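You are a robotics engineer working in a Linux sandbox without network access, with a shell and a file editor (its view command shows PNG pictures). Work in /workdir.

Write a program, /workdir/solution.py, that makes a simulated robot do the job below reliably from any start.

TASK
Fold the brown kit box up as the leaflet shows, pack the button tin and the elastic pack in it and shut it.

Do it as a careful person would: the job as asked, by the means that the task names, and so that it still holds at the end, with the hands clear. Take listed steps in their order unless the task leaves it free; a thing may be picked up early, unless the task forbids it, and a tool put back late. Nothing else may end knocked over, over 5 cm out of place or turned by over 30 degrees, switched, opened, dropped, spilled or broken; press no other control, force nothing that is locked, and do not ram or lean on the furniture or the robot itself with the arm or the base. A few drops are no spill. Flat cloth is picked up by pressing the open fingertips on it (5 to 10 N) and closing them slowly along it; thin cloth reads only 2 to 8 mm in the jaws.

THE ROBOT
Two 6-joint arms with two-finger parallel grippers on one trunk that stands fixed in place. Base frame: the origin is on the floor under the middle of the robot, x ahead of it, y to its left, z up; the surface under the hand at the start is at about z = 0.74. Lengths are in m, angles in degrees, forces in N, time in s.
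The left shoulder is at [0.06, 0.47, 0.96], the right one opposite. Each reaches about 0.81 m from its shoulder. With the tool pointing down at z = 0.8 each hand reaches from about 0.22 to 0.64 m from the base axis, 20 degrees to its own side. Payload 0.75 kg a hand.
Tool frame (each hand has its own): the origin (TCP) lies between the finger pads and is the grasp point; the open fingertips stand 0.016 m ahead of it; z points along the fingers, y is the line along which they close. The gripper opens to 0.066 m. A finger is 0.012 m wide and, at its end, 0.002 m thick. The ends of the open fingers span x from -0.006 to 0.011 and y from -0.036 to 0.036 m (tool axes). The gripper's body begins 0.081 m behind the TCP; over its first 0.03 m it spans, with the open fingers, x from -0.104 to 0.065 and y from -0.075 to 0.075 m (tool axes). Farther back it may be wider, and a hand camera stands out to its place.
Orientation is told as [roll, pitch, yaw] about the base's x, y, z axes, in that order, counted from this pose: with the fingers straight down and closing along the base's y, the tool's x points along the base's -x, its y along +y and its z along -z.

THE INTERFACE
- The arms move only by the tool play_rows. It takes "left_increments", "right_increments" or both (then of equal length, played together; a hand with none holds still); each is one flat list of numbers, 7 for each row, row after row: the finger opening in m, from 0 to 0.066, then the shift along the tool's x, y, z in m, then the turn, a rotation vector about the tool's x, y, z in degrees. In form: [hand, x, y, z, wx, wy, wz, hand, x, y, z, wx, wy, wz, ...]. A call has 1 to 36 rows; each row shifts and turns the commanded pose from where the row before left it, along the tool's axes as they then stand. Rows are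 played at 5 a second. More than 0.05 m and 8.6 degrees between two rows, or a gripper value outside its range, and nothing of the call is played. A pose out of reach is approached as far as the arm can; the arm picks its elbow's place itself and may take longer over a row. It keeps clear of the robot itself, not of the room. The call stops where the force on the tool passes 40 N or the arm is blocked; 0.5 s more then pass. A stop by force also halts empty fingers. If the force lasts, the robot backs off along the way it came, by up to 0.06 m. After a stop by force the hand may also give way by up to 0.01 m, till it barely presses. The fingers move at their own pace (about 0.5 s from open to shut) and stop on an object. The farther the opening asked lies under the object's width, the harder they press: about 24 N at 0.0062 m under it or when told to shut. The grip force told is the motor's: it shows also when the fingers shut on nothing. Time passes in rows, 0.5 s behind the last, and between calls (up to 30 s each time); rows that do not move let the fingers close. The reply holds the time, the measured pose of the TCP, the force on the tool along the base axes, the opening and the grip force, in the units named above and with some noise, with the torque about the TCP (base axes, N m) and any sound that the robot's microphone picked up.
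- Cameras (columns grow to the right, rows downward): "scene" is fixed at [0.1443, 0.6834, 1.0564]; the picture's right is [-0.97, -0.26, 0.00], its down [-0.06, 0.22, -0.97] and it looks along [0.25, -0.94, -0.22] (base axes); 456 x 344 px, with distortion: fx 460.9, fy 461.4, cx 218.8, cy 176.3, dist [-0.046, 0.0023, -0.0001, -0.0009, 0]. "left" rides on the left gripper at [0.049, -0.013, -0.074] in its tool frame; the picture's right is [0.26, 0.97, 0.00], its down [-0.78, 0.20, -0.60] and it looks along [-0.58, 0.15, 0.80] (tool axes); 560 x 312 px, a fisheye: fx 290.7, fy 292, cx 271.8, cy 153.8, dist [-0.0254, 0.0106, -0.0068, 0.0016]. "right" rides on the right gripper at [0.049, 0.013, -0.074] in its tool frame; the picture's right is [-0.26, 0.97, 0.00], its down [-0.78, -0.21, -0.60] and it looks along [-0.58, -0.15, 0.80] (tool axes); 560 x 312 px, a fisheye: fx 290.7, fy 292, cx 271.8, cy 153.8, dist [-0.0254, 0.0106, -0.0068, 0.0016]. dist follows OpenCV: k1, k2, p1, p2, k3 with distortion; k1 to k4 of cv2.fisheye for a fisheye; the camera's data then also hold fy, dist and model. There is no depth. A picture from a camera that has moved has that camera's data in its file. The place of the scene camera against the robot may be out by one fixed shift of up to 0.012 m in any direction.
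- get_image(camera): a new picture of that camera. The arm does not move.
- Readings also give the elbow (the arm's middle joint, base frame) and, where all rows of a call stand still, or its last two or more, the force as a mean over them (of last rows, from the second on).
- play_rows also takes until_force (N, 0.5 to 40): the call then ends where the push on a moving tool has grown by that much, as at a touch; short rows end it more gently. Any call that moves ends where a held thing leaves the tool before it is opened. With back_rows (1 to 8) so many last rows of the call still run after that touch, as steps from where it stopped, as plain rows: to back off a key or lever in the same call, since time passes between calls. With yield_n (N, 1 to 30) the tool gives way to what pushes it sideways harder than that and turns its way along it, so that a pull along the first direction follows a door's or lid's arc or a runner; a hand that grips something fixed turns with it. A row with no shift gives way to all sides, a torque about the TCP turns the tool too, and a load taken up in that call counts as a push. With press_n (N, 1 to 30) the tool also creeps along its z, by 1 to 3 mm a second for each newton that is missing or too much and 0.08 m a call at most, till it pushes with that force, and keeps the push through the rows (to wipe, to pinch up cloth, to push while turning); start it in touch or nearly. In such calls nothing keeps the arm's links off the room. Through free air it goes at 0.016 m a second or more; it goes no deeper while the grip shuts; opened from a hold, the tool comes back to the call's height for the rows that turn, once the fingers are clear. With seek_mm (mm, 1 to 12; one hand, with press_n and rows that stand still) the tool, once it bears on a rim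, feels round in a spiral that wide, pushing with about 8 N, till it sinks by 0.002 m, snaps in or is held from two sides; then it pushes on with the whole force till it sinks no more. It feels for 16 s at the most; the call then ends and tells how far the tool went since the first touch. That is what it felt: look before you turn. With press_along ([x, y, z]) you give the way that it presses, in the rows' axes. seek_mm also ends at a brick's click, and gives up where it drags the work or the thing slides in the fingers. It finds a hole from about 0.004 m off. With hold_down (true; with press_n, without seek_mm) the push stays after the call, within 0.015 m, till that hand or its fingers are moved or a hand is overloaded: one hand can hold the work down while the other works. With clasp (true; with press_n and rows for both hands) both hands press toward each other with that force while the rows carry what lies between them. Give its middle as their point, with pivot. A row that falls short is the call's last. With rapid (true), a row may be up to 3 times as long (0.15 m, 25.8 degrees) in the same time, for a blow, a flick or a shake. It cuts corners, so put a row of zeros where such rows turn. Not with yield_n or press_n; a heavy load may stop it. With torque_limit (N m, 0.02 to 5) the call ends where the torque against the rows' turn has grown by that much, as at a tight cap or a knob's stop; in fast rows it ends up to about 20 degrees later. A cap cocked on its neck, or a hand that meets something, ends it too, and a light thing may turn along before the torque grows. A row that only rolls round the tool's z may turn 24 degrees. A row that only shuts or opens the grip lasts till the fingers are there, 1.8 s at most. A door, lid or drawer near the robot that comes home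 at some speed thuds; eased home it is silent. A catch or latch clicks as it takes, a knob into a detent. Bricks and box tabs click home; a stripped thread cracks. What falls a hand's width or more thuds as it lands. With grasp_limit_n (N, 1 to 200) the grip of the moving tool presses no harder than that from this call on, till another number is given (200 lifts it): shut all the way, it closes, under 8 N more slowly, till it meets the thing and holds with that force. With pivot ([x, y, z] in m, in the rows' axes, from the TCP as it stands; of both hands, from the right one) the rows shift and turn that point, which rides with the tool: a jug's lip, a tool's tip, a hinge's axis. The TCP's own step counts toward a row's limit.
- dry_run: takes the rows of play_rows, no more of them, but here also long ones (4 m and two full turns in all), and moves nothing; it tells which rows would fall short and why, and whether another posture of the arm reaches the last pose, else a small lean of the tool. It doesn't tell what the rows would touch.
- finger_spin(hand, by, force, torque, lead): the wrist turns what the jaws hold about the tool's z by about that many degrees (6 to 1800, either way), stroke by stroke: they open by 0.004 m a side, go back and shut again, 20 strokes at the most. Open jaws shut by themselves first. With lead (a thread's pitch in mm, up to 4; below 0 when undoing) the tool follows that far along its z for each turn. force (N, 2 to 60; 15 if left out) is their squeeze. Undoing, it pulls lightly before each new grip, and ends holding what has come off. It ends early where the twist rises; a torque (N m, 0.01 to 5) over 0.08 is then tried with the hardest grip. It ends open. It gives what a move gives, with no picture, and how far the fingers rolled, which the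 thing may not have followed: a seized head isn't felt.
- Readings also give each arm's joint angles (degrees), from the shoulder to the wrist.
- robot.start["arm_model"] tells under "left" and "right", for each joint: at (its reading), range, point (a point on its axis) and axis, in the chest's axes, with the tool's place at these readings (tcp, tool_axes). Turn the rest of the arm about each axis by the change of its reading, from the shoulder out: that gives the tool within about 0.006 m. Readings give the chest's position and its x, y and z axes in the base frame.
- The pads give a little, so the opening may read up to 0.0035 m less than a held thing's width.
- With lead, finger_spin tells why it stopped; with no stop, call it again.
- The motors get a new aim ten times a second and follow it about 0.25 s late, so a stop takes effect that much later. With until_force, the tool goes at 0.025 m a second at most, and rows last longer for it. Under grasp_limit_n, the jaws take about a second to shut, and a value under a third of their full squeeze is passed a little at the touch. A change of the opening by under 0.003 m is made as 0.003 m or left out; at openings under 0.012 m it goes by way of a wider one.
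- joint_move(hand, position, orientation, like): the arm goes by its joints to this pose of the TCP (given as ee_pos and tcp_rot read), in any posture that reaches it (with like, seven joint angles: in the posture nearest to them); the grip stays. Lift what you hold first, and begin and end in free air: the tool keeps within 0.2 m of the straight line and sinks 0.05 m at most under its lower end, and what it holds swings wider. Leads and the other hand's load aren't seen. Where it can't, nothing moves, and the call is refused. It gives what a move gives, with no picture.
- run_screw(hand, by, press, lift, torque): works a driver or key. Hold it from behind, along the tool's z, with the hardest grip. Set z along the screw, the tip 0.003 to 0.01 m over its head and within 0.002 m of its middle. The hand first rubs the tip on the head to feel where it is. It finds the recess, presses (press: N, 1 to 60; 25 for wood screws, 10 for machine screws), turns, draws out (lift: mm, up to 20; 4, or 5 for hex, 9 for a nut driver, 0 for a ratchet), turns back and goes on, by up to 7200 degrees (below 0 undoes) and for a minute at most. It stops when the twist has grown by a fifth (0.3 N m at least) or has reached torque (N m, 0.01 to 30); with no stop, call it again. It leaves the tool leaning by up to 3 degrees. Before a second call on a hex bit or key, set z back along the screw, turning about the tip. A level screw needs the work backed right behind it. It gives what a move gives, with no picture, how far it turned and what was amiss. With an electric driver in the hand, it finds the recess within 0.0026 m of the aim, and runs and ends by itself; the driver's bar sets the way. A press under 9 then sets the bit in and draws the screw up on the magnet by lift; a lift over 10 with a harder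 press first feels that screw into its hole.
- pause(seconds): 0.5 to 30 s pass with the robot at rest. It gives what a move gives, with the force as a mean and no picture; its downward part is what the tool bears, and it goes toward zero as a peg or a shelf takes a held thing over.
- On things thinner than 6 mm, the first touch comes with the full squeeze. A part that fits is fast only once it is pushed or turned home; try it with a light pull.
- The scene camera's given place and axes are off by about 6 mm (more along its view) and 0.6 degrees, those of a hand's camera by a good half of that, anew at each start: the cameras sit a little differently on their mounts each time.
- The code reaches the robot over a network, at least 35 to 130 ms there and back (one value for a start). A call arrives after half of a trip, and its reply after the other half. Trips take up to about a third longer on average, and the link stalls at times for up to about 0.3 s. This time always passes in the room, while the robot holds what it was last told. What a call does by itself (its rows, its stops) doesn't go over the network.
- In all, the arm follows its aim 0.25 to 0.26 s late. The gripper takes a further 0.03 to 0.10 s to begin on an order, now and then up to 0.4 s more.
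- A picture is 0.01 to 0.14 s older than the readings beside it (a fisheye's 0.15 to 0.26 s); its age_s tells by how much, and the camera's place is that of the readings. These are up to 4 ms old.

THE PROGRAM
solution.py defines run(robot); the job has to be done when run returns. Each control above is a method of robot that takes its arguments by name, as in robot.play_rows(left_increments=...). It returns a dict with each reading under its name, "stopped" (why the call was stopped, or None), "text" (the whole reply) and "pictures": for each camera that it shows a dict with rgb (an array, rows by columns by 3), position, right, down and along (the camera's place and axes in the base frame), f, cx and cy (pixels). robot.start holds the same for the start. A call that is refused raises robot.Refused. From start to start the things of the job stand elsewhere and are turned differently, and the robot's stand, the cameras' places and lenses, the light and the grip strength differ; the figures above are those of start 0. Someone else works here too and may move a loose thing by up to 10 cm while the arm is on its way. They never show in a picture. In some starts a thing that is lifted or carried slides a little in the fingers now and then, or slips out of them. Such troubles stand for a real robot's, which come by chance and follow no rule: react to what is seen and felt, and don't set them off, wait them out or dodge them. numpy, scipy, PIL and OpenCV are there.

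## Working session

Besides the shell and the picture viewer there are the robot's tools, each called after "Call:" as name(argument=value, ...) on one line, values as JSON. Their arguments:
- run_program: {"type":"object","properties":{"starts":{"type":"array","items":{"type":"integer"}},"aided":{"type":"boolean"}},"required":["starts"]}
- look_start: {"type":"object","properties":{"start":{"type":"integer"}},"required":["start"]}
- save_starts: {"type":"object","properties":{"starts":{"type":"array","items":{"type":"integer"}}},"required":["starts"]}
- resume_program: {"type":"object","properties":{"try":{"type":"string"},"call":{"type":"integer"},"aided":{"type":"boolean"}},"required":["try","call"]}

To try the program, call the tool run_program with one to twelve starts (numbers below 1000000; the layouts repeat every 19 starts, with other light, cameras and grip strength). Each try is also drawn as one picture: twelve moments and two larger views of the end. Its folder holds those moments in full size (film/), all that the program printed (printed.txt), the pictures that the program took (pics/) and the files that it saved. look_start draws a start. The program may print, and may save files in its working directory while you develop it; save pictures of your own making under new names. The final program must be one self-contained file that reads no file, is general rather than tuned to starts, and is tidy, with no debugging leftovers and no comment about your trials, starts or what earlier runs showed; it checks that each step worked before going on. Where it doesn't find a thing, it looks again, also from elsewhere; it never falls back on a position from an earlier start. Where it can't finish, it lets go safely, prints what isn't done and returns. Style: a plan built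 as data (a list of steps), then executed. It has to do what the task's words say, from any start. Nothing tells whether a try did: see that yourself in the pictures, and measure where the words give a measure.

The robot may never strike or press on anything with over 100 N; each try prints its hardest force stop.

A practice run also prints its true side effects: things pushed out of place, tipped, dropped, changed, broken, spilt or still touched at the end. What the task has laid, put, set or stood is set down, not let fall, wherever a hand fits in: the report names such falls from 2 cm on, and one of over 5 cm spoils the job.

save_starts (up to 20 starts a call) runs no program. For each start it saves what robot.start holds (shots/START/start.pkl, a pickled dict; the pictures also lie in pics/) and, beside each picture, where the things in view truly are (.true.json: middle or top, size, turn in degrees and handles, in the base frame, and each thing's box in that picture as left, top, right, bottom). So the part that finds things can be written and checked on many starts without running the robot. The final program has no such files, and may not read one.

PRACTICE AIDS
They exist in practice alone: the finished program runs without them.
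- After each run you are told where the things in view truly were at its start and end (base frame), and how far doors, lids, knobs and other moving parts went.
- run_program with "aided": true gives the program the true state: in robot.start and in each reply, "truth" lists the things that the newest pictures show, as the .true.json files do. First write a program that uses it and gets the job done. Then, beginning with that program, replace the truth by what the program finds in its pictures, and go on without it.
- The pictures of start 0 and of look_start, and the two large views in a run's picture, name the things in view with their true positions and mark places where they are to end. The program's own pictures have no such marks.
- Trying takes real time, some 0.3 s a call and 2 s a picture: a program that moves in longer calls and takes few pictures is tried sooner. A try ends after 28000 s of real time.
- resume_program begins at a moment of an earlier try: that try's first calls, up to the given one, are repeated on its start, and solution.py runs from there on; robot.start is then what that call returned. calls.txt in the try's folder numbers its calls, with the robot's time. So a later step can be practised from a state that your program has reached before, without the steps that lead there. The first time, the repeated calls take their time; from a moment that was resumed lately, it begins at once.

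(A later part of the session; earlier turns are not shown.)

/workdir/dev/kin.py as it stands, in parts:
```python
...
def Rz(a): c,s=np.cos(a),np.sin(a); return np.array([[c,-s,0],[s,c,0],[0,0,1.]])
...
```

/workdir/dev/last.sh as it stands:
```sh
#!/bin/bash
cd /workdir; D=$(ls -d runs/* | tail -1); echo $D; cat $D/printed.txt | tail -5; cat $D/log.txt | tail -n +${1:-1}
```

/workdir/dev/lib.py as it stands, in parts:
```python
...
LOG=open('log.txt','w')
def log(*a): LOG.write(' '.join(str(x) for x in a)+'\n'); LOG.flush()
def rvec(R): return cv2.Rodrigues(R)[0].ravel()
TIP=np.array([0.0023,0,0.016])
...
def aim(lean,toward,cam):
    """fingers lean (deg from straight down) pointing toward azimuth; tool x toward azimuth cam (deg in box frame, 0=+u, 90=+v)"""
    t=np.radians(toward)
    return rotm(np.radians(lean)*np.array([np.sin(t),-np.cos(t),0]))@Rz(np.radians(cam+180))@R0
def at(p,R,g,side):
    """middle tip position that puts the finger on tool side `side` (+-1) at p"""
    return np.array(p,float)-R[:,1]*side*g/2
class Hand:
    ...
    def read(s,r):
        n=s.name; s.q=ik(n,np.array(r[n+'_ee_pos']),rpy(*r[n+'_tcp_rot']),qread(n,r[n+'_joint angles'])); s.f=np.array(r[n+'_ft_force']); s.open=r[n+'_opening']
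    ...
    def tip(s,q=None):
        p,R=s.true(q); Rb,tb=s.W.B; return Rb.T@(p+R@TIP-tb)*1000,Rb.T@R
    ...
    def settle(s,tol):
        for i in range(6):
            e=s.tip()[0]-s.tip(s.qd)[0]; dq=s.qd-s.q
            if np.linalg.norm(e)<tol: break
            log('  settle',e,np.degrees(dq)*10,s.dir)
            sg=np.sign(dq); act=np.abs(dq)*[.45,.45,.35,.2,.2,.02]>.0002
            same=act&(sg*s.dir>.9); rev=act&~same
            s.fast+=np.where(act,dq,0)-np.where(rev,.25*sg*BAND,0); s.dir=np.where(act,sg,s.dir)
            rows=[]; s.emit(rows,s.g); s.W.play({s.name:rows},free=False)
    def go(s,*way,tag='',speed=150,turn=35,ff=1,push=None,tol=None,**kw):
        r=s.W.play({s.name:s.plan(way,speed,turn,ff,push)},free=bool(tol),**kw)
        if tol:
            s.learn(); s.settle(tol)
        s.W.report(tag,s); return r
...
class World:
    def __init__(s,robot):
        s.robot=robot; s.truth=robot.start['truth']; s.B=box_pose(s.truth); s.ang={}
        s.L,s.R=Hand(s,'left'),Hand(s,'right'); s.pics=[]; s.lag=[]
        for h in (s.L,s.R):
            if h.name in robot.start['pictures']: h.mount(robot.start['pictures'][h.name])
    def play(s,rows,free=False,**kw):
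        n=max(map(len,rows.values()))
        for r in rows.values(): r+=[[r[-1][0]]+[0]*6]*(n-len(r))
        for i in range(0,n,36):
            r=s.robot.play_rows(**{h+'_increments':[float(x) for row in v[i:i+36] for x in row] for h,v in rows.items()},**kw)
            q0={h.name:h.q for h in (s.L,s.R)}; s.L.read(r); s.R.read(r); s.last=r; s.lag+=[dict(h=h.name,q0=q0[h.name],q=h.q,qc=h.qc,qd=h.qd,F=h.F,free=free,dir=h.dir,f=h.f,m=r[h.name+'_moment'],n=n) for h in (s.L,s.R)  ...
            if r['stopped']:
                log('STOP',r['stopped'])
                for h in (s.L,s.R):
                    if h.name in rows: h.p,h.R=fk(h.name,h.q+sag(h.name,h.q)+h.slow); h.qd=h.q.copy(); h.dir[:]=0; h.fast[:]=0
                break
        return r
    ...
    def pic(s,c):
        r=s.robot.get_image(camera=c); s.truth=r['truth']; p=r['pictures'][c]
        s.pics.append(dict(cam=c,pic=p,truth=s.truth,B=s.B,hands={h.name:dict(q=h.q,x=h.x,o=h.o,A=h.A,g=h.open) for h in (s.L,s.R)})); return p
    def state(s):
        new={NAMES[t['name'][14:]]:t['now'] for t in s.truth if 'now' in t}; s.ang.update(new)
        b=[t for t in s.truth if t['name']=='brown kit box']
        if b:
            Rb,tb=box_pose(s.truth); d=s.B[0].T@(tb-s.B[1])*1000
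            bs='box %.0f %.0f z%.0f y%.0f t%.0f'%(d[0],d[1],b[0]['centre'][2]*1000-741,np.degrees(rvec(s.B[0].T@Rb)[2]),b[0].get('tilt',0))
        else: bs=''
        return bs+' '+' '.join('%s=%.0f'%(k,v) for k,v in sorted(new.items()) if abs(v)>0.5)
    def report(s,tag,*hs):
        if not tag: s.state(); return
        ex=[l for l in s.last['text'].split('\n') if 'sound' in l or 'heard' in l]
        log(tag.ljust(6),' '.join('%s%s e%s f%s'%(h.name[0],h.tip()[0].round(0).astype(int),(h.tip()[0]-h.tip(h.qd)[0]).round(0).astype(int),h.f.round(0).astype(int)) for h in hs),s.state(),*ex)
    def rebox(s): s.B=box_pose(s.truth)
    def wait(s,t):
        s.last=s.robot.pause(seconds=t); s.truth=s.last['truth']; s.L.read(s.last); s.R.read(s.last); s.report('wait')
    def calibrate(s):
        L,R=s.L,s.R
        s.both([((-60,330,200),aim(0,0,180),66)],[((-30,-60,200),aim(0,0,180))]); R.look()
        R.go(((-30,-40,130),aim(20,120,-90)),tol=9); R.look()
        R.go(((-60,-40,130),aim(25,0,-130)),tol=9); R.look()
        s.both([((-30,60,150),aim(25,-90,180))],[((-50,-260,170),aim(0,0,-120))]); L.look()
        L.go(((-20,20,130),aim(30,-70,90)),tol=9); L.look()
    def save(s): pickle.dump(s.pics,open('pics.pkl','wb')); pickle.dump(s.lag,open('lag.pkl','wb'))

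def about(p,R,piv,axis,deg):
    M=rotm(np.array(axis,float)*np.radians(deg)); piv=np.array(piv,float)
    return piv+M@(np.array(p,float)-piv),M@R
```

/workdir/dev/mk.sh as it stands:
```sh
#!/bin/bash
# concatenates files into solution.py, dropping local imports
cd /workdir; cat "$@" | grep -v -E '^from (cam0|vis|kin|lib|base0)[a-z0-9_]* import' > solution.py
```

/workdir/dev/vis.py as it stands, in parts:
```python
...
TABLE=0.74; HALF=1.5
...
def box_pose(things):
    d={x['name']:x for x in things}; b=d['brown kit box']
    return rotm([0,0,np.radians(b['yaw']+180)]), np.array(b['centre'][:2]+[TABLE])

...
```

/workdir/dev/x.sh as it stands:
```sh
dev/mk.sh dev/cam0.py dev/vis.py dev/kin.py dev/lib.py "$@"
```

View /workdir/v/a.png

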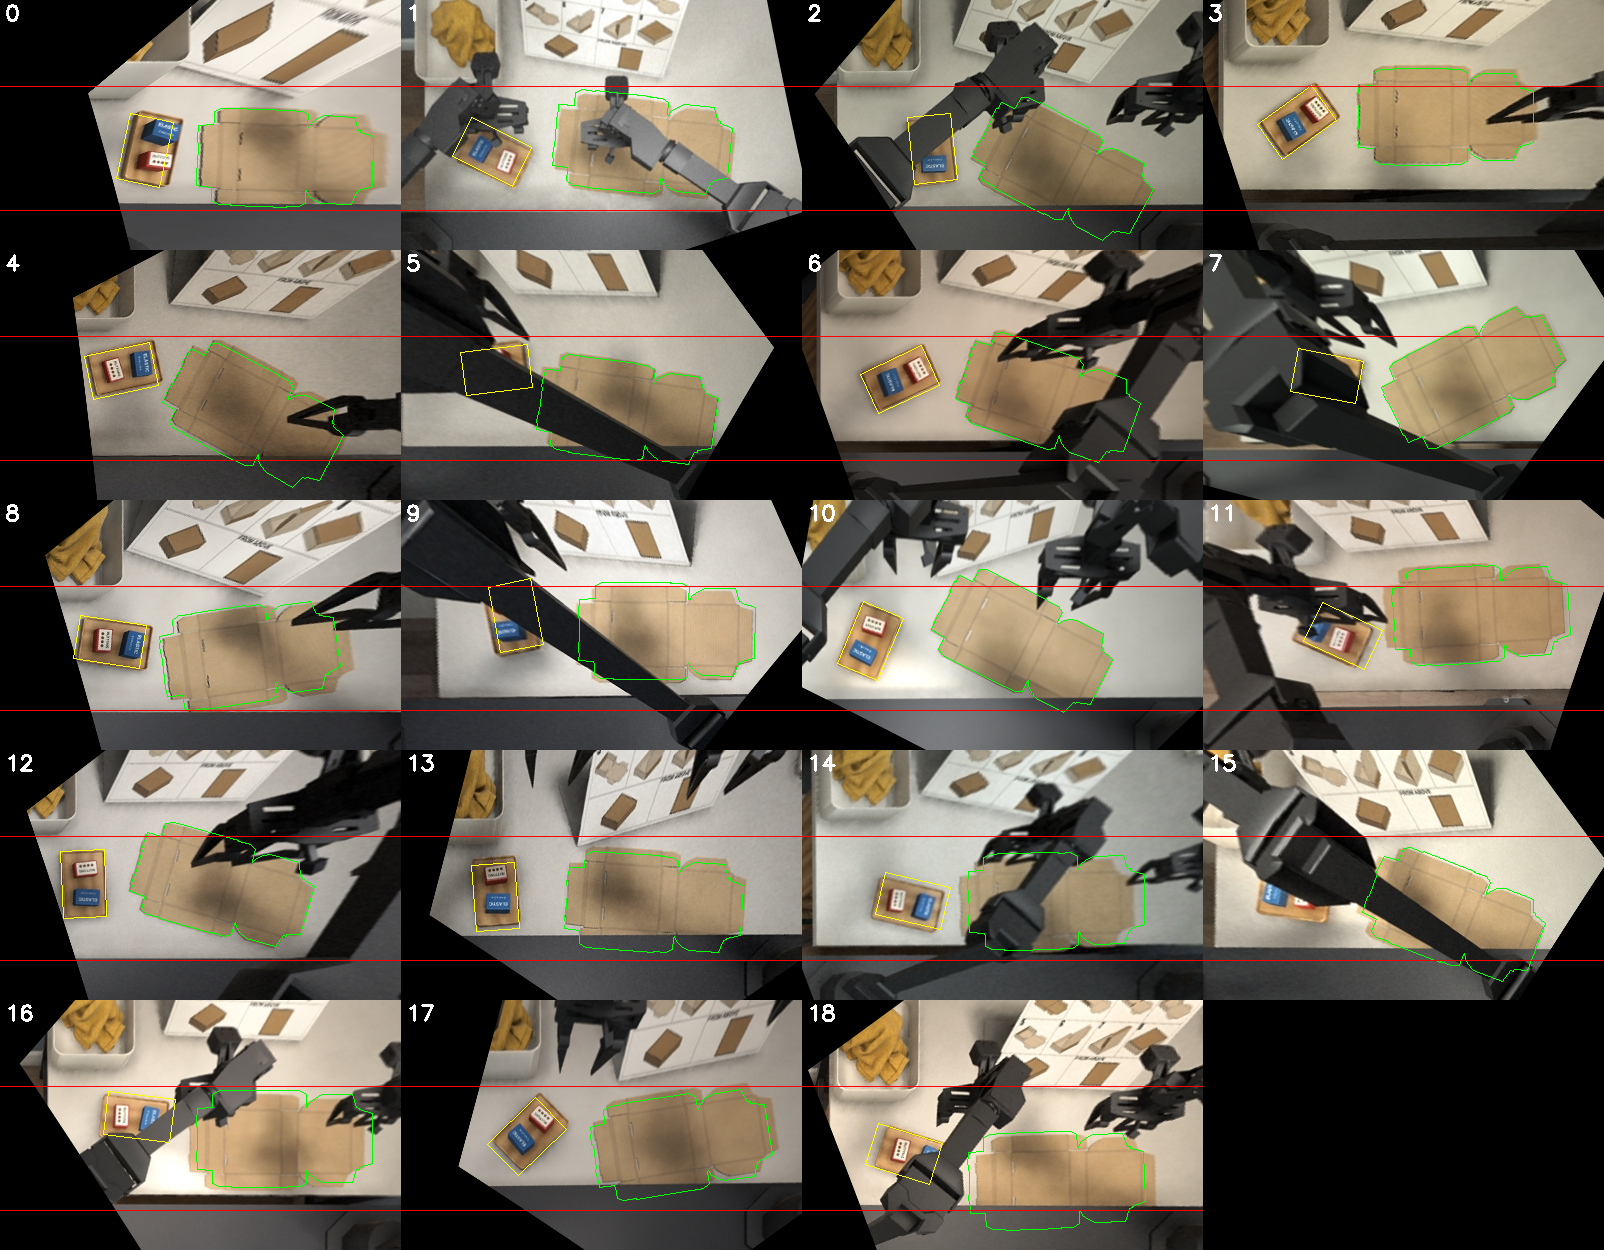

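```bash
cd /workdir; head -12 runs/017_start3/calls.txt | cut -c1-150; tail -3 runs/017_start3/calls.txt | cut -c1-150; python3 - <<'EOF'
s=open('dev/lib.py').read()
s=s.replace("""        s.robot=robot; s.truth=robot.start['truth']; s.B=box_pose(s.truth); s.ang={}
""","""        s.robot=robot; s.truth=robot.start['truth']; s.ang={}; s.pics=[]; s.lag=[]; s.n=0; s.cps={}
        if 'STATE' in globals():
            d=pickle.loads(bytes.fromhex(STATE)); s.B=d['B']; s.n=d['n']; s.ang=d['ang']; s.L,s.R=Hand.__new__(Hand),Hand.__new__(Hand)
            for h,k in ((s.L,'L'),(s.R,'R')): h.__dict__.update(d[k]); h.W,h.robot=s,robot
            return
        s.B=box_pose(s.truth)
""")
s=s.replace("    def rebox(s):","""    def cp(s,name):
        s.wait(0.5,name); f=lambda h:{k:v for k,v in h.__dict__.items() if k not in('W','robot')}
        s.cps[name]=dict(B=s.B,n=s.n,ang=s.ang,L=f(s.L),R=f(s.R)); open('cp_%s.txt'%name,'w').write(pickle.dumps(s.cps[name]).hex()); log('CP',name,s.n)
    def rebox(s):""")
s=s.replace("def wait(s,t):\n        s.last=s.robot.pause(seconds=t);","def wait(s,t,tag='wait'):\n        s.n+=1; s.last=s.robot.pause(seconds=t);").replace("s.report('wait')","s.report(tag)")
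s=s.replace("            r=s.robot.play_rows(","            s.n+=1; r=s.robot.play_rows(").replace("        r=s.robot.get_image(camera=c);","        s.n+=1; r=s.robot.get_image(camera=c);")
s=s.replace("' '.join('%s%s e%s f%s'%(h.name[0],","' '.join('%s%s e%s f%s m%s'%(h.name[0],").replace("h.f.round(0).astype(int)) for h in hs)","h.f.round(0).astype(int),(np.array(s.last[h.name+'_moment'])*100).round().astype(int)) for h in hs)")
s=s.replace("            log('  settle',e,np.degrees(dq)*10,s.dir)\n","")
s=s.replace("def log(*a): LOG.write(' '.join(str(x) for x in a)+'\\n')","def log(*a): LOG.write(' '.join(' '.join(str(x) for x in a).split()).replace('[ ','[')+'\\n')")
open('dev/lib.py','w').write(s)
EOF
cat > dev/xr.sh <<'EOF'
#!/bin/bash
# xr.sh run_dir cpname file : build with state
cd /workdir; echo "STATE='$(cat runs/$1/cp_$2.txt)'" > dev/state.py; grep "CP $2 " runs/$1/log.txt; dev/mk.sh dev/cam0.py dev/vis.py dev/kin.py dev/lib.py dev/state.py "${@:3}"
EOF
chmod +x dev/xr.sh
cat > dev/e4.py <<'EOF'
def pinch(W,s):
    R=W.R; A=aim(0,0,90); u=121.7*s
    R.go(((u,-100,60),A,49),tol=2)
    for i,du in enumerate([0,0,1,-1,2,-2]):
        R.go(((u+du,-100,6),),speed=60,tol=1.2)
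        R.go(((u+du,-100,-2),),speed=20,tag='down')
        if R.tip()[0][2]<-0.2: break
    R.go(((u+du,-100,-2),A,0),((u+du,-100,-2),A,0),((u+du,-100,-2),A,0),tag='pinch'); log('open',R.open)
    p0=(u,-100,-1); f=lambda a:about(p0,A,(96.5*s,0,1.5),(0,-s,0),a)
    R.go(*[f(a) for a in (10,20,30,40,50)],tag='a50',turn=25)
    p,Rr=f(50); R.go((p,Rr,54),(p,Rr,54),(p-Rr[:,2]*30,),tag='away')
def push(W,s):
    R=W.R; A=aim(0,0,90); sd=np.sign(A[0,1])*s
    def f(a,dep=12,g=60):
        t=np.radians(a); e=np.array([s*(96.5+49*np.cos(t)+1.5*np.sin(t)),-40,1.5+49*np.sin(t)-1.5*np.cos(t)])
        if a>90: e=np.array([s*(96.5+(49-dep)*np.cos(t)+1.5*np.sin(t)),-40,1.5+(49-dep)*np.sin(t)+dep])
        return at(e-[0,0,dep],A,g,sd),A,g
    R.go((f(20)[0]+[8*s,0,40],A,60),(f(20)[0]+[8*s,0,0],),tag='out')
    R.go((f(20)[0]+[-2*s,0,0],),*[(f(a)[0]+[-3*s,0,0],) for a in (30,40,50,60)],speed=40,tag='60')
    for a in (90,105,120):
        R.go(f(a-15),f(a),speed=40,tag=str(a)); R.go(f(a-40),speed=40,tag='back')
    W.wait(10)
    R.go((f(80)[0]+[0,0,50],))
def run(robot):
    W=World(robot); L,R=W.L,W.R; W.calibrate()
    L.go(((0,50,20),aim(40,-75,90),0),tol=3); L.go(((0,50,3),),speed=20,tag='touch',push=(0,0,-18)); W.pic('scene'); W.rebox()
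    W.cp('held')
    for s in (-1,1):
        pinch(W,s); W.pic('left'); W.pic('scene'); push(W,s); W.pic('scene')
    W.cp('sides'); W.save()
EOF
dev/x.sh dev/e4.py
```

```text
1 2.9 s play_rows
2 3.0 s get_image
3 7.0 s play_rows
4 7.1 s get_image
5 9.9 s play_rows
6 10.1 s get_image
7 13.3 s play_rows
8 13.4 s get_image
9 17.5 s play_rows
10 17.6 s get_image
11 21.6 s play_rows
12 24.4 s play_rows
30 43.3 s play_rows
31 46.9 s pause
32 47.0 s get_image
```

Call:
run_program(starts=[3], aided=true)

```text
start 3: the program ran to its end; ended at 138 s after 82 calls; force stops 0; side effects: kit box is still touched; picture: runs/018_start3/film.png
truly, at the start (base frame, m): brown kit box middle [0.449, -0.103, 0.741], turned -180.0 degrees; button tin middle [0.456, 0.234, 0.755], turned 40.0 degrees; brown kit box inside top [0.449, -0.104, 0.743], turned -180.0 degrees; elastic pack middle [0.407, 0.302, 0.755], turned 31.0 degrees; brown kit box right side middle [0.328, -0.103, 0.741], turned to 0.0 degrees (shut 90.0, open 0.0); brown kit box right front ear middle [0.328, 0.01, 0.741], turned to -0.0 degrees (shut 90.0, open 0.0); notions tray middle [0.432, 0.268, 0.746], turned 36.0 degrees; brown kit box inner wall middle [0.449, 0.064, 0.741], turned to -0.0 degrees (shut 90.0, open 0.0); brown kit box wall top middle [0.449, 0.036, 0.741], turned to -0.0 degrees (shut 90.0, open 0.0); brown kit box right back ear middle [0.328, -0.214, 0.741], turned to 0.0 degrees (shut 90.0, open 0.0); brown kit box front wall middle [0.449, 0.009, 0.741], turned to -0.0 degrees (shut 90.0, open 0.0); brown kit box back wall middle [0.449, -0.214, 0.741], turned to -0.0 degrees (shut 90.0, open 0.0); brown kit box right lid wing middle [0.338, -0.323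, 0.741], turned to 0.0 degrees (shut 90.0, open 0.0); brown kit box left front ear middle [0.57, 0.01, 0.741], turned to -0.0 degrees (shut 90.0, open 0.0); brown kit box left side middle [0.57, -0.103, 0.741], turned to 0.0 degrees (shut 90.0, open 0.0)
truly, at the end (base frame, m): brown kit box middle [0.449, -0.104, 0.741], turned 180.0 degrees; button tin middle [0.456, 0.234, 0.755], turned 40.0 degrees; brown kit box inside top [0.449, -0.105, 0.743], turned 180.0 degrees; elastic pack middle [0.407, 0.302, 0.755], turned 31.0 degrees; brown kit box front wall middle [0.449, 0.008, 0.742], turned to 0.1 degrees (shut 90.0, open 0.0); brown kit box wall top middle [0.449, 0.036, 0.742], turned to 0.0 degrees (shut 90.0, open 0.0); brown kit box inner wall middle [0.45, 0.063, 0.742], turned to 0.0 degrees (shut 90.0, open 0.0); brown kit box right front ear middle [0.339, 0.009, 0.762], turned to 0.0 degrees (shut 90.0, open 0.0); brown kit box right side middle [0.339, -0.103, 0.762], turned to 55.7 degrees (shut 90.0, open 0.0); brown kit box left front ear middle [0.57, 0.008, 0.747], turned to 0.1 degrees (shut 90.0, open 0.0); brown kit box left side middle [0.57, -0.104, 0.747], turned to 12.2 degrees (shut 90.0, open 0.0); brown kit box left back ear middle [0.569, -0.215, 0.747], turned to 0.2 degrees (shut 90.0, open 0.0); brown kit box back wall middle [0.449, -0.215, 0.741], turned to 0.0 degrees (shut 90.0, open 0.0); brown kit box right back ear middle [0.339, -0.214, 0.762], turned to 1.1 degrees (shut 90.0, open 0.0); brown kit box left lid wing middle [0.559, -0.324, 0.742], turned to 0.0 degrees (shut 90.0, open 0.0); brown kit box lid middle [0.448, -0.321, 0.741], turned to -0.0 degrees (shut 90.0, open 0.0)
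truly, parts that move: brown kit box right side turns from 90 (shut) to 0 (open) degrees: 0 at the start, 0 to 112.1 on the way, 55.7 at the end; brown kit box right front ear turns from 90 (shut) to 0 (open) degrees: -0 at the start, -0 to -0 on the way, 0 at the end; brown kit box inner wall turns from 90 (shut) to 0 (open) degrees: -0 at the start, -0 to -0 on the way, 0 at the end; brown kit box wall top turns from 90 (shut) to 0 (open) degrees: -0 at the start, -0 to -0 on the way, 0 at the end; brown kit box right back ear turns from 90 (shut) to 0 (open) degrees: 0 at the start, 0 to 2 on the way, 1.1 at the end; brown kit box front wall turns from 90 (shut) to 0 (open) degrees: -0 at the start, -0 to 0.1 on the way, 0.1 at the end; brown kit box back wall turns from 90 (shut) to 0 (open) degrees: -0 at the start, -0.1 to 0.1 on the way, 0 at the end; brown kit box right lid wing turns from 90 (shut) to 0 (open) degrees: 0 at the start, 0 to 0 on the way, 0 at the end
```

```bash
cd /workdir; dev/last.sh 6
```

```text
runs/018_start3
touch l[1 48 6] e[1 -2 3] f[-1 0 20] m[1 -18 12] box 0 0 z0 y0 t0
held box 0 0 z0 y0 t0
CP held 14
down r[-122 -100 -2] e[-1 0 0] f[-1 -2 7] m[-5 23 -8] box 0 0 z0 y0 t0
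pinch r[-123 -99 -2] e[-1 1 0] f[-3 -4 6] m[13 25 6] box -1 -1 z1 y-1 t0
open 0.0422
a50 r[-115 -99 18] e[0 1 -1] f[-12 -7 1] m[6 -39 20] box -1 -1 z1 y-1 t0 beR=2 sR=50
away r[-90 -99 40] e[2 1 2] f[-10 -6 4] m[17 -10 -2] box -1 -1 z0 y-1 t0 beR=1 sR=21
out r[-119 -40 5] e[2 0 1] f[2 1 3] m[-3 10 3] box -1 -1 z0 y-1 t0 beR=1 sR=21
60 r[-97 -40 26] e[-8 0 -5] f[-7 -4 -5] m[12 -10 0] box -1 -1 z0 y0 t0 beR=1 sR=52
90 r[-74 -39 36] e[-6 1 -2] f[-12 -10 2] m[3 -4 -7] box -1 -1 z0 y0 t0 beR=1 sR=83
back r[-99 -40 24] e[0 0 -2] f[7 8 -5] m[-4 10 2] box -1 -1 z0 y0 t0 beR=1 sR=49
105 r[-65 -39 36] e[-6 1 -1] f[-12 -10 3] m[0 1 0] box -1 -1 z0 y0 t0 beR=1 sR=94
back r[-90 -39 30] e[-2 1 -3] f[6 9 -5] m[-2 10 -2] box -1 -1 z0 y0 t0 beR=1 sR=62
120 r[-54 -38 33] e[-4 2 0] f[-13 -9 4] m[3 0 1] box -1 -1 z0 y0 t0 beR=1 sR=112
back r[-78 -39 34] e[-2 1 -3] f[8 8 -4] m[-7 12 1] box -1 -1 z0 y0 t0 beR=1 sR=78
wait box -1 -1 z0 y0 t0 beR=1 sR=77
down r[119 -101 1] e[-3 -1 3] f[5 3 11] m[-16 70 8] box -1 -1 z0 y0 t0 beR=1 sR=56
down r[121 -100 1] e[-1 0 3] f[-15 -9 8] m[8 8 -5] box -1 -1 z0 y0 t0 beR=1 sR=56
down r[126 -99 6] e[3 1 8] f[-10 -5 2] m[-9 4 -2] box -1 -1 z0 y0 t0 beR=1 sR=56
down r[122 -98 3] e[1 2 5] f[-2 -2 2] m[-14 4 10] box -1 -1 z0 y0 t0 beR=1 sR=56
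down r[123 -101 -1] e[-1 -1 1] f[-14 -7 4] m[1 13 -8] box -1 -1 z0 y0 t0 beR=1 sR=56
pinch r[123 -100 -2] e[-1 0 0] f[6 4 6] m[5 51 -4] box 0 -1 z0 y0 t0 beR=1 sR=56
open 0.0422
LIMIT right [37.4 42.7 94.2 -71.5 23.4 186.9]
LIMIT right [38.5 42.7 97.3 -88.9 24.9 204.8]
LIMIT right [39.2 42.9 98.8 -97.2 26.6 213.4]
LIMIT right [39.5 43.1 99.5 -100.9 27.7 217.3]
LIMIT right [39.6 43.2 99.8 -102.4 28.2 218.9]
LIMIT right [39.7 43.2 99.9 -103. 28.4 219.5]
a50 r[119 -101 14] e[5 -1 -6] f[10 5 -5] m[4 27 -16] box 0 -1 z0 y0 t0 beR=1 sL=36 sR=56
LIMIT right [39.7 43.2 99.9 -103. 28.4 219.5]
LIMIT right [39.7 43.2 99.9 -103. 28.4 219.5]
LIMIT right [40.8 40.5 102.8 -102.5 29.1 219.9]
LIMIT right [41.3 39.2 104.3 -102.1 29.5 219.9]
LIMIT right [41.6 38.6 104.9 -101.9 29.6 219.9]
LIMIT right [41.7 38.3 105.2 -101.8 29.7 219.9]
away r[104 -96 47] e[12 4 9] f[9 6 -8] m[3 -3 16] box 0 -1 z0 y0 t0 beR=1 sL=12 sR=56
LIMIT right [40.7 38.1 100.3 -81.8 26.1 199.3]
LIMIT right [39.7 38.7 94.5 -59.1 26.6 176.1]
LIMIT right [33.8 74.6 11.8 -3. 92.8 123.7]
LIMIT right [33.8 74.8 15.4 -3. 89.1 123.7]
LIMIT right [33.8 75.1 16.7 -3. 87.4 123.7]
LIMIT right [33.8 75.5 17. -3. 86.7 123.7]
LIMIT right [33.8 75.8 17. -3. 86.5 123.7]
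LIMIT right [33.8 75.8 17. -3. 86.4 123.7]
out r[133 -51 55] e[12 -11 50] f[-14 -9 1] m[3 -13 -10] box 0 -1 z0 y0 t0 beR=1 sL=12 sR=56
LIMIT right [34.1 71.3 26.2 -3. 81.7 123.9]
60 r[99 -51 79] e[10 -11 48] f[17 12 -2] m[-11 2 -3] box 0 -1 z0 y0 t0 beR=1 sL=12 sR=56
90 r[77 -51 85] e[9 -11 47] f[16 11 -3] m[-4 10 4] box 0 -1 z0 y0 t0 beR=1 sL=12 sR=56
back r[111 -50 81] e[12 -10 55] f[-17 -12 0] m[-1 -12 5] box 0 -1 z0 y0 t0 beR=1 sL=12 sR=56
105 r[68 -51 85] e[9 -11 48] f[14 10 -2] m[-12 3 4] box 0 -1 z0 y0 t0 beR=1 sL=12 sR=56
back r[99 -50 87] e[11 -10 53] f[-16 -11 0] m[-5 -10 -7] box 0 -1 z0 y0 t0 beR=1 sL=12 sR=56
120 r[59 -51 81] e[9 -11 47] f[13 9 -2] m[-5 12 5] box 0 -1 z0 y0 t0 beR=1 sL=12 sR=56
back r[87 -51 91] e[10 -11 54] f[-14 -9 1] m[-2 -9 -8] box 0 -1 z0 y0 t0 beR=1 sL=12 sR=56
wait box 0 -1 z0 y0 t0 beR=1 sL=12 sR=56
sides box 0 -1 z0 y0 t0 beR=1 sL=12 sR=56
CP sides 82
```

```bash
cd /workdir
cat > dev/e4.py <<'EOF'
def drag(W,x,y,yaw):
    R=W.R; A=aim(0,0,180); R.go(((0,-60,25),A,60),tol=3); R.go(((0,-60,3),),speed=20,push=(0,0,-7),tag='press')
    Rb,tb=W.B; Rn=Rz(np.radians(yaw)); p=Rb.T@(np.array([x,y,TABLE])+Rn@np.array([0,-.06,.003])-tb)*1000
    R.go((p,Rb.T@Rn@A),speed=60,turn=15,tag='drag'); R.go((p,),push=(0,0,0)); R.go((p+[0,-100,100],),tag='up'); W.rebox(); log(W.B[1]*1000)
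def pinch(W,s):
    R=W.R; A=aim(0,0,90 if s<0 else -90); u=121.7*s
    R.go(((u,-100,80),A,49),tol=2)
    for i,du in enumerate([0,0,1,-1,2,-2]):
        R.go(((u+du,-100,6),),speed=60,tol=1.2)
        R.go(((u+du,-100,-2),),speed=20,tag='down')
        if R.tip()[0][2]<-0.2: break
    R.go(((u+du,-100,-2),A,0),((u+du,-100,-2),A,0),((u+du,-100,-2),A,0),tag='pinch'); log('open',R.open)
    p0=(u,-100,-1); f=lambda a:about(p0,A,(96.5*s,0,1.5),(0,-s,0),a)
    R.go(*[f(a) for a in (10,20,30,40,50)],tag='a50',turn=25)
    p,Rr=f(50); R.go((p,Rr,54),(p,Rr,54),(p-Rr[:,2]*30,),tag='away')
def push(W,s):
    R=W.R; A=aim(0,0,90 if s<0 else -90); sd=np.sign(A[0,1])*s
    def f(a,dep=12,g=60):
        t=np.radians(a); e=np.array([s*(96.5+49*np.cos(t)+1.5*np.sin(t)),-40,1.5+49*np.sin(t)-1.5*np.cos(t)])
        if a>90: e=np.array([s*(96.5+(49-dep)*np.cos(t)+1.5*np.sin(t)),-40,1.5+(49-dep)*np.sin(t)-1.5*np.cos(t)+dep]); g=max(0,60-2*(a-90))
        return at(e-[0,0,dep],A,g,sd),A,g
    R.go((f(20)[0]+[8*s,0,40],A,60),(f(20)[0]+[8*s,0,0],),tag='out')
    R.go((f(20)[0]+[-2*s,0,0],),*[(f(a)[0]+[-3*s,0,0],) for a in (30,40,50,60,75,90)],f(105),f(120),speed=40,tag='120')
    for a in (140,160,180):
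        R.go(*[f(b) for b in range(120,a+1,10)],speed=40,tag=str(a)); R.go(f(130),f(110),f(91),f(60),speed=60,tag='back')
    W.wait(10)
    R.go((f(60)[0]+[0,0,50],))
def run(robot):
    W=World(robot); L,R=W.L,W.R; W.calibrate(); L.go(((0,200,120),aim(30,-80,90))); drag(W,.385,-.13,0)
    L.go(((0,50,20),aim(40,-75,90),0),tol=3); L.go(((0,50,3),),speed=20,tag='touch',push=(0,0,-18)); W.pic('scene'); W.rebox()
    W.cp('held')
    for s in (-1,1):
        pinch(W,s); W.pic('scene'); push(W,s); W.pic('scene')
    W.cp('sides'); W.save()
EOF
dev/x.sh dev/e4.py
```

```text
(no output)
```

Call:
run_program(starts=[3], aided=true)

```text
start 3: the program ran to its end; ended at 189 s after 110 calls; force stops 1, the hardest at 40 N; side effects: kit box is still touched; picture: runs/019_start3/film.png
truly, at the start (base frame, m): brown kit box middle [0.449, -0.103, 0.741], turned -180.0 degrees; button tin middle [0.456, 0.234, 0.755], turned 40.0 degrees; brown kit box inside top [0.449, -0.104, 0.743], turned -180.0 degrees; elastic pack middle [0.407, 0.302, 0.755], turned 31.0 degrees; brown kit box right side middle [0.328, -0.103, 0.741], turned to 0.0 degrees (shut 90.0, open 0.0); brown kit box right front ear middle [0.328, 0.01, 0.741], turned to -0.0 degrees (shut 90.0, open 0.0); notions tray middle [0.432, 0.268, 0.746], turned 36.0 degrees; brown kit box inner wall middle [0.449, 0.064, 0.741], turned to -0.0 degrees (shut 90.0, open 0.0); brown kit box wall top middle [0.449, 0.036, 0.741], turned to -0.0 degrees (shut 90.0, open 0.0); brown kit box right back ear middle [0.328, -0.214, 0.741], turned to 0.0 degrees (shut 90.0, open 0.0); brown kit box front wall middle [0.449, 0.009, 0.741], turned to -0.0 degrees (shut 90.0, open 0.0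); brown kit box back wall middle [0.449, -0.214, 0.741], turned to -0.0 degrees (shut 90.0, open 0.0); brown kit box right lid wing middle [0.338, -0.323, 0.741], turned to 0.0 degrees (shut 90.0, open 0.0); brown kit box left front ear middle [0.57, 0.01, 0.741], turned to -0.0 degrees (shut 90.0, open 0.0); brown kit box left side middle [0.57, -0.103, 0.741], turned to 0.0 degrees (shut 90.0, open 0.0)
truly, at the end (base frame, m): brown kit box middle [0.414, -0.117, 0.741], turned -179.0 degrees; button tin middle [0.456, 0.234, 0.755], turned 40.0 degrees; brown kit box inside top [0.414, -0.118, 0.743], turned -179.0 degrees; elastic pack middle [0.407, 0.302, 0.755], turned 31.0 degrees; brown kit box front wall middle [0.411, -0.005, 0.742], turned to 0.1 degrees (shut 90.0, open 0.0); brown kit box wall top middle [0.41, 0.023, 0.742], turned to 0.0 degrees (shut 90.0, open 0.0); brown kit box left side middle [0.535, -0.113, 0.742], turned to 0.0 degrees (shut 90.0, open 0.0); brown kit box inner wall middle [0.41, 0.05, 0.742], turned to -0.0 degrees (shut 90.0, open 0.0); brown kit box right front ear middle [0.305, -0.007, 0.764], turned to 0.1 degrees (shut 90.0, open 0.0); brown kit box right side middle [0.308, -0.119, 0.764], turned to 66.6 degrees (shut 90.0, open 0.0); brown kit box left back ear middle [0.538, -0.224, 0.742], turned to 0.0 degrees (shut 90.0, open 0.0); brown kit box left front ear middle [0.532, -0.001, 0.742], turned to 0.2 degrees (shut 90.0, open 0.0); brown kit box back wall middle [0.417, -0.228, 0.741], turned to 0.0 degrees (shut 90.0, open 0.0); brown kit box right back ear middle [0.311, -0.23, 0.764], turned to 0.3 degrees (shut 90.0, open 0.0); brown kit box left lid wing middle [0.531, -0.334, 0.742], turned to 0.1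 degrees (shut 90.0, open 0.0); brown kit box lid middle [0.42, -0.334, 0.741], turned to -0.0 degrees (shut 90.0, open 0.0)
truly, parts that move: brown kit box right side turns from 90 (shut) to 0 (open) degrees: 0 at the start, 0 to 125.5 on the way, 66.6 at the end; brown kit box right front ear turns from 90 (shut) to 0 (open) degrees: -0 at the start, -0 to 0.1 on the way, 0.1 at the end; brown kit box inner wall turns from 90 (shut) to 0 (open) degrees: -0 at the start, -0 to -0 on the way, -0 at the end; brown kit box wall top turns from 90 (shut) to 0 (open) degrees: -0 at the start, -0 to -0 on the way, 0 at the end; brown kit box right back ear turns from 90 (shut) to 0 (open) degrees: 0 at the start, 0 to 2.6 on the way, 0.3 at the end; brown kit box front wall turns from 90 (shut) to 0 (open) degrees: -0 at the start, -0 to 0.2 on the way, 0.1 at the end; brown kit box back wall turns from 90 (shut) to 0 (open) degrees: -0 at the start, -0.2 to 0.1 on the way, 0 at the end; brown kit box right lid wing turns from 90 (shut) to 0 (open) degrees: 0 at the start, 0 to 0.1 on the way, 0.1 at the end
```

```bash
cd /workdir; dev/last.sh 6 | cut -c1-130
```

```text
runs/019_start3
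press r[-1 -58 1] e[-1 2 -2] f[2 1 10] m[11 12 7] box 0 0 z0 y0 t0
drag r[-61 -87 1] e[3 0 -2] f[8 5 0] m[-11 12 7] box -38 -16 z0 y1 t0
up r[-63 -186 100] e[1 1 -3] f[7 4 -3] m[1 -10 -5] box -39 -16 z0 y1 t0
[410. -119. 740.]
touch l[1 48 6] e[1 -2 3] f[-2 5 20] m[-17 -37 18] box 0 0 z0 y0 t0
held box 0 0 z0 y0 t0
CP held 20
down r[-121 -99 1] e[1 1 3] f[-3 -4 10] m[9 -26 -17] box 0 0 z0 y0 t0
down r[-122 -99 1] e[0 1 3] f[-6 -8 13] m[-13 -9 -6] box 0 0 z0 y0 t0
down r[-121 -102 1] e[-1 -2 3] f[-5 -7 17] m[-9 -21 0] box 0 0 z0 y0 t0
down r[-123 -100 -1] e[0 0 1] f[-4 -6 4] m[-3 -1 -12] box 0 0 z0 y0 t0
pinch r[-122 -100 -2] e[1 0 0] f[-6 -6 7] m[17 -18 -12] box -1 0 z0 y-1 t0
open 0.0425
a50 r[-114 -99 19] e[1 1 0] f[-9 -6 2] m[-7 -43 10] box -1 0 z1 y-1 t0 beR=3 sR=49
away r[-91 -98 41] e[1 2 3] f[-9 -4 3] m[15 -10 -3] box -1 0 z0 y-1 t0 beR=1 sR=20
out r[-123 -41 5] e[-2 -1 0] f[0 0 3] m[-8 8 2] box -1 0 z0 y-1 t0 beR=1 sR=20
120 r[-84 -38 39] e[-5 2 5] f[1 3 4] m[-14 44 -10] box -1 0 z0 y-1 t0 beR=1 sR=106
140 r[-70 -38 33] e[-1 2 7] f[-9 -8 13] m[-20 51 -23] box -1 0 z0 y-1 t0 beR=1 sR=126
back r[-93 -39 31] e[-1 1 0] f[6 7 -4] m[-6 12 2] box -1 0 z0 y-1 t0 beR=1 sR=64
160 r[-76 -39 25] e[-13 1 10] f[-17 -14 25] m[-46 118 -12] box 2 1 z0 y0 t0 beR=1 sR=119
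back r[-93 -40 31] e[-1 0 0] f[6 6 -4] m[-6 6 4] box 2 1 z0 y0 t0 beR=1 sR=65
STOP stopped in row 9 (right hand): the force on the tool passed its limit at 40 N (the readings are from after the stop); the com
180 r[-74 -39 26] e[0 0 0] f[-4 -4 11] m[17 34 11] box 3 1 z0 y1 t0 sR=120
back r[-89 -41 25] e[3 -1 -6] f[6 6 -4] m[-10 6 7] box 5 2 z1 y1 t0 sR=67
wait box 5 2 z1 y1 t0 sR=67
down r[123 -98 4] e[1 2 6] f[-12 -8 2] m[-13 11 10] box 5 2 z0 y1 t0 sR=67
down r[124 -99 1] e[2 1 3] f[-13 -8 6] m[1 -2 -5] box 5 2 z0 y1 t0 sR=67
down r[123 -100 2] e[0 0 4] f[-2 -1 3] m[-14 4 -5] box 5 2 z0 y1 t0 sR=67
down r[122 -98 2] e[1 2 4] f[-8 -5 6] m[-3 18 -2] box 5 2 z0 y1 t0 sR=67
down r[125 -98 2] e[1 2 4] f[-11 -6 5] m[0 20 -8] box 5 2 z0 y1 t0 sR=67
down r[119 -100 2] e[-1 0 4] f[-13 -8 5] m[0 -1 -3] box 5 2 z1 y1 t0 sR=67
pinch r[121 -99 2] e[1 1 4] f[0 -1 5] m[-15 8 -7] box 4 2 z0 y1 t0 sR=67
open 0.0
a50 r[120 -101 22] e[5 -1 3] f[2 1 3] m[-2 15 2] box 4 2 z0 y1 t0 sR=67
away r[95 -102 37] e[4 -2 -1] f[6 5 -8] m[7 10 12] box 4 2 z0 y0 t0 sR=67
out r[120 -43 4] e[-1 -3 -1] f[-14 -10 4] m[-4 8 -4] box 4 2 z0 y0 t0 sR=67
120 r[79 -41 36] e[0 -1 2] f[-11 -8 2] m[-3 -4 -6] box 4 2 z0 y0 t0 sR=67
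140 r[68 -42 24] e[-2 -2 -2] f[10 8 -5] m[-11 -1 17] box 4 2 z0 y0 t0 sR=67
back r[93 -40 34] e[0 0 3] f[-12 -9 2] m[-2 -8 -6] box 4 2 z0 y0 t0 sR=67
160 r[62 -41 15] e[0 -1 0] f[4 2 2] m[-5 10 9] box 4 2 z0 y0 t0 sR=67
back r[93 -41 35] e[1 -1 4] f[-10 -8 1] m[4 -3 -7] box 4 2 z0 y0 t0 sR=67
180 r[60 -40 5] e[0 0 2] f[3 1 4] m[-9 6 13] box 4 2 z0 y0 t0 sR=67
back r[91 -40 35] e[-1 0 3] f[-11 -8 1] m[2 -10 -6] box 4 2 z0 y0 t0 sR=67
wait box 4 2 z0 y0 t0 sR=67
sides box 4 2 z0 y0 t0 sR=67
CP sides 110
```

```bash
cd /workdir; cat > dev/e4.py <<'EOF'
def pinch(W,s):
    R=W.R; A=aim(0,0,90 if s<0 else -90); u=121.7*s
    R.go(((u,-100,80),A,58)); R.go(((u,-100,8),),speed=80,tol=2)
    p=(u,-100,-2); R.go((p,),speed=20,tag='down')
    R.go(*[(p,A,g) for g in (54.9,51.8,48.7,45.6,42.5,39.4) for k in range(3)],tag='slit'); log('open',R.open)
    R.go(*[(p,A,0)]*2,tag='pinch'); log('open',R.open)
    p0=(u,-100,-1); f=lambda a:about(p0,A,(96.5*s,0,1.5),(0,-s,0),a)
    R.go(*[f(a) for a in (10,20,30,40,50)],tag='a50',turn=25)
    p,Rr=f(50); R.go((p,Rr,54),(p,Rr,54),(p-Rr[:,2]*30,),tag='away')
def push(W,s):
    R=W.R; A=aim(0,0,90 if s<0 else -90); sd=np.sign(A[0,1])*s
    def f(a,dep=12,g=60):
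        t=np.radians(a); e=np.array([s*(96.5+49*np.cos(t)+1.5*np.sin(t)),-40,1.5+49*np.sin(t)-1.5*np.cos(t)])
        if a>90: e=np.array([s*(96.5+(49-dep)*np.cos(t)+1.5*np.sin(t)),-40,1.5+(49-dep)*np.sin(t)-1.5*np.cos(t)+dep])
        return at(e-[0,0,dep],A,g,sd),A,g
    R.go((f(20)[0]+[8*s,0,40],A,60),(f(20)[0]+[8*s,0,0],),tag='out')
    R.go((f(20)[0]+[-2*s,0,0],),*[(f(a)[0]+[-3*s,0,0],) for a in (30,40,50,60,75,90)],f(105),f(120),speed=40,tag='120')
    for a in ((130,145,160,180) if s<0 else (130,)):
        r=R.go(f(100),*[f(b) for b in range(120,a+1,5)],speed=40,tag=str(a))
        if s>0: W.wait(20)
        R.go(f(125),f(110),f(91),f(60),speed=60,tag='back')
        if r['stopped']: break
    W.wait(20)
    R.go((f(60)[0]+[0,0,50],))
def run(robot):
    W=World(robot); L,R=W.L,W.R
    for s in (-1,1):
        pinch(W,s); W.pic('scene'); push(W,s); W.pic('scene')
    W.cp('sides'); W.save()
EOF
dev/xr.sh 019_start3 held dev/e4.py
```

```text
CP held 20
```

Call:
resume_program(try="019_start3", call=20, aided=true)

```text
start 3: the program ran to its end; ended at 191 s after 47 calls; force stops 0; side effects: kit box is still touched; picture: runs/020_start3/film.png
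truly, at the start (base frame, m): brown kit box middle [0.449, -0.103, 0.741], turned -180.0 degrees; button tin middle [0.456, 0.234, 0.755], turned 40.0 degrees; brown kit box inside top [0.449, -0.104, 0.743], turned -180.0 degrees; elastic pack middle [0.407, 0.302, 0.755], turned 31.0 degrees; brown kit box right side middle [0.328, -0.103, 0.741], turned to 0.0 degrees (shut 90.0, open 0.0); brown kit box right front ear middle [0.328, 0.01, 0.741], turned to -0.0 degrees (shut 90.0, open 0.0); notions tray middle [0.432, 0.268, 0.746], turned 36.0 degrees; brown kit box inner wall middle [0.449, 0.064, 0.741], turned to -0.0 degrees (shut 90.0, open 0.0); brown kit box wall top middle [0.449, 0.036, 0.741], turned to -0.0 degrees (shut 90.0, open 0.0); brown kit box right back ear middle [0.328, -0.214, 0.741], turned to 0.0 degrees (shut 90.0, open 0.0); brown kit box front wall middle [0.449, 0.009, 0.741], turned to -0.0 degrees (shut 90.0, open 0.0); brown kit box back wall middle [0.449, -0.214, 0.741], turned to -0.0 degrees (shut 90.0, open 0.0); brown kit box right lid wing middle [0.338, -0.323, 0.741], turned to 0.0 degrees (shut 90.0, open 0.0); brown kit box left front ear middle [0.57, 0.01, 0.741], turned to -0.0 degrees (shut 90.0, open 0.0); brown kit box left side middle [0.57, -0.103, 0.741], turned to 0.0 degrees (shut 90.0, open 0.0)
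truly, at the end (base frame, m): brown kit box middle [0.408, -0.12, 0.741], turned -180.0 degrees; button tin middle [0.456, 0.234, 0.755], turned 40.0 degrees; brown kit box inside top [0.408, -0.122, 0.743], turned -180.0 degrees; elastic pack middle [0.407, 0.302, 0.755], turned 31.0 degrees; brown kit box front wall middle [0.408, -0.009, 0.742], turned to 0.1 degrees (shut 90.0, open 0.0); brown kit box wall top middle [0.408, 0.019, 0.742], turned to 0.0 degrees (shut 90.0, open 0.0); brown kit box inner wall middle [0.408, 0.047, 0.742], turned to -0.0 degrees (shut 90.0, open 0.0); brown kit box left front ear middle [0.529, -0.007, 0.742], turned to 0.1 degrees (shut 90.0, open 0.0); brown kit box right front ear middle [0.287, -0.008, 0.742], turned to 0.1 degrees (shut 90.0, open 0.0); brown kit box left side middle [0.529, -0.12, 0.742], turned to 0.1 degrees (shut 90.0, open 0.0); brown kit box right side middle [0.287, -0.12, 0.742], turned to 0.0 degrees (shut 90.0, open 0.0); brown kit box back wall middle [0.408, -0.231, 0.741], turned to 0.0 degrees (shut 90.0, open 0.0); brown kit box left back ear middle [0.529, -0.231, 0.742], turned to 0.3 degrees (shut 90.0, open 0.0); brown kit box right back ear middle [0.287, -0.231, 0.742], turned to 0.0 degrees (shut 90.0, open 0.0); brown kit box lid flap middle [0.408, -0.439, 0.741], turned to 0.0 degrees (shut 90.0, open 0.0); brown kit box lid middle [0.408, -0.337, 0.741], turned to -0.0 degrees (shut 90.0, open 0.0)
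truly, parts that move: brown kit box right side turns from 90 (shut) to 0 (open) degrees: 0 at the start, 0 to 0.2 on the way, 0 at the end; brown kit box right front ear turns from 90 (shut) to 0 (open) degrees: -0 at the start, -0 to 0.1 on the way, 0.1 at the end; brown kit box inner wall turns from 90 (shut) to 0 (open) degrees: -0 at the start, -0 to -0 on the way, -0 at the end; brown kit box wall top turns from 90 (shut) to 0 (open) degrees: -0 at the start, -0 to -0 on the way, 0 at the end; brown kit box right back ear turns from 90 (shut) to 0 (open) degrees: 0 at the start, 0 to 0.2 on the way, 0 at the end; brown kit box front wall turns from 90 (shut) to 0 (open) degrees: -0 at the start, -0 to 0.2 on the way, 0.1 at the end; brown kit box back wall turns from 90 (shut) to 0 (open) degrees: -0 at the start, -0 to 0.1 on the way, 0 at the end; brown kit box right lid wing turns from 90 (shut) to 0 (open) degrees: 0 at the start, 0 to 0.1 on the way, 0.1 at the end
```

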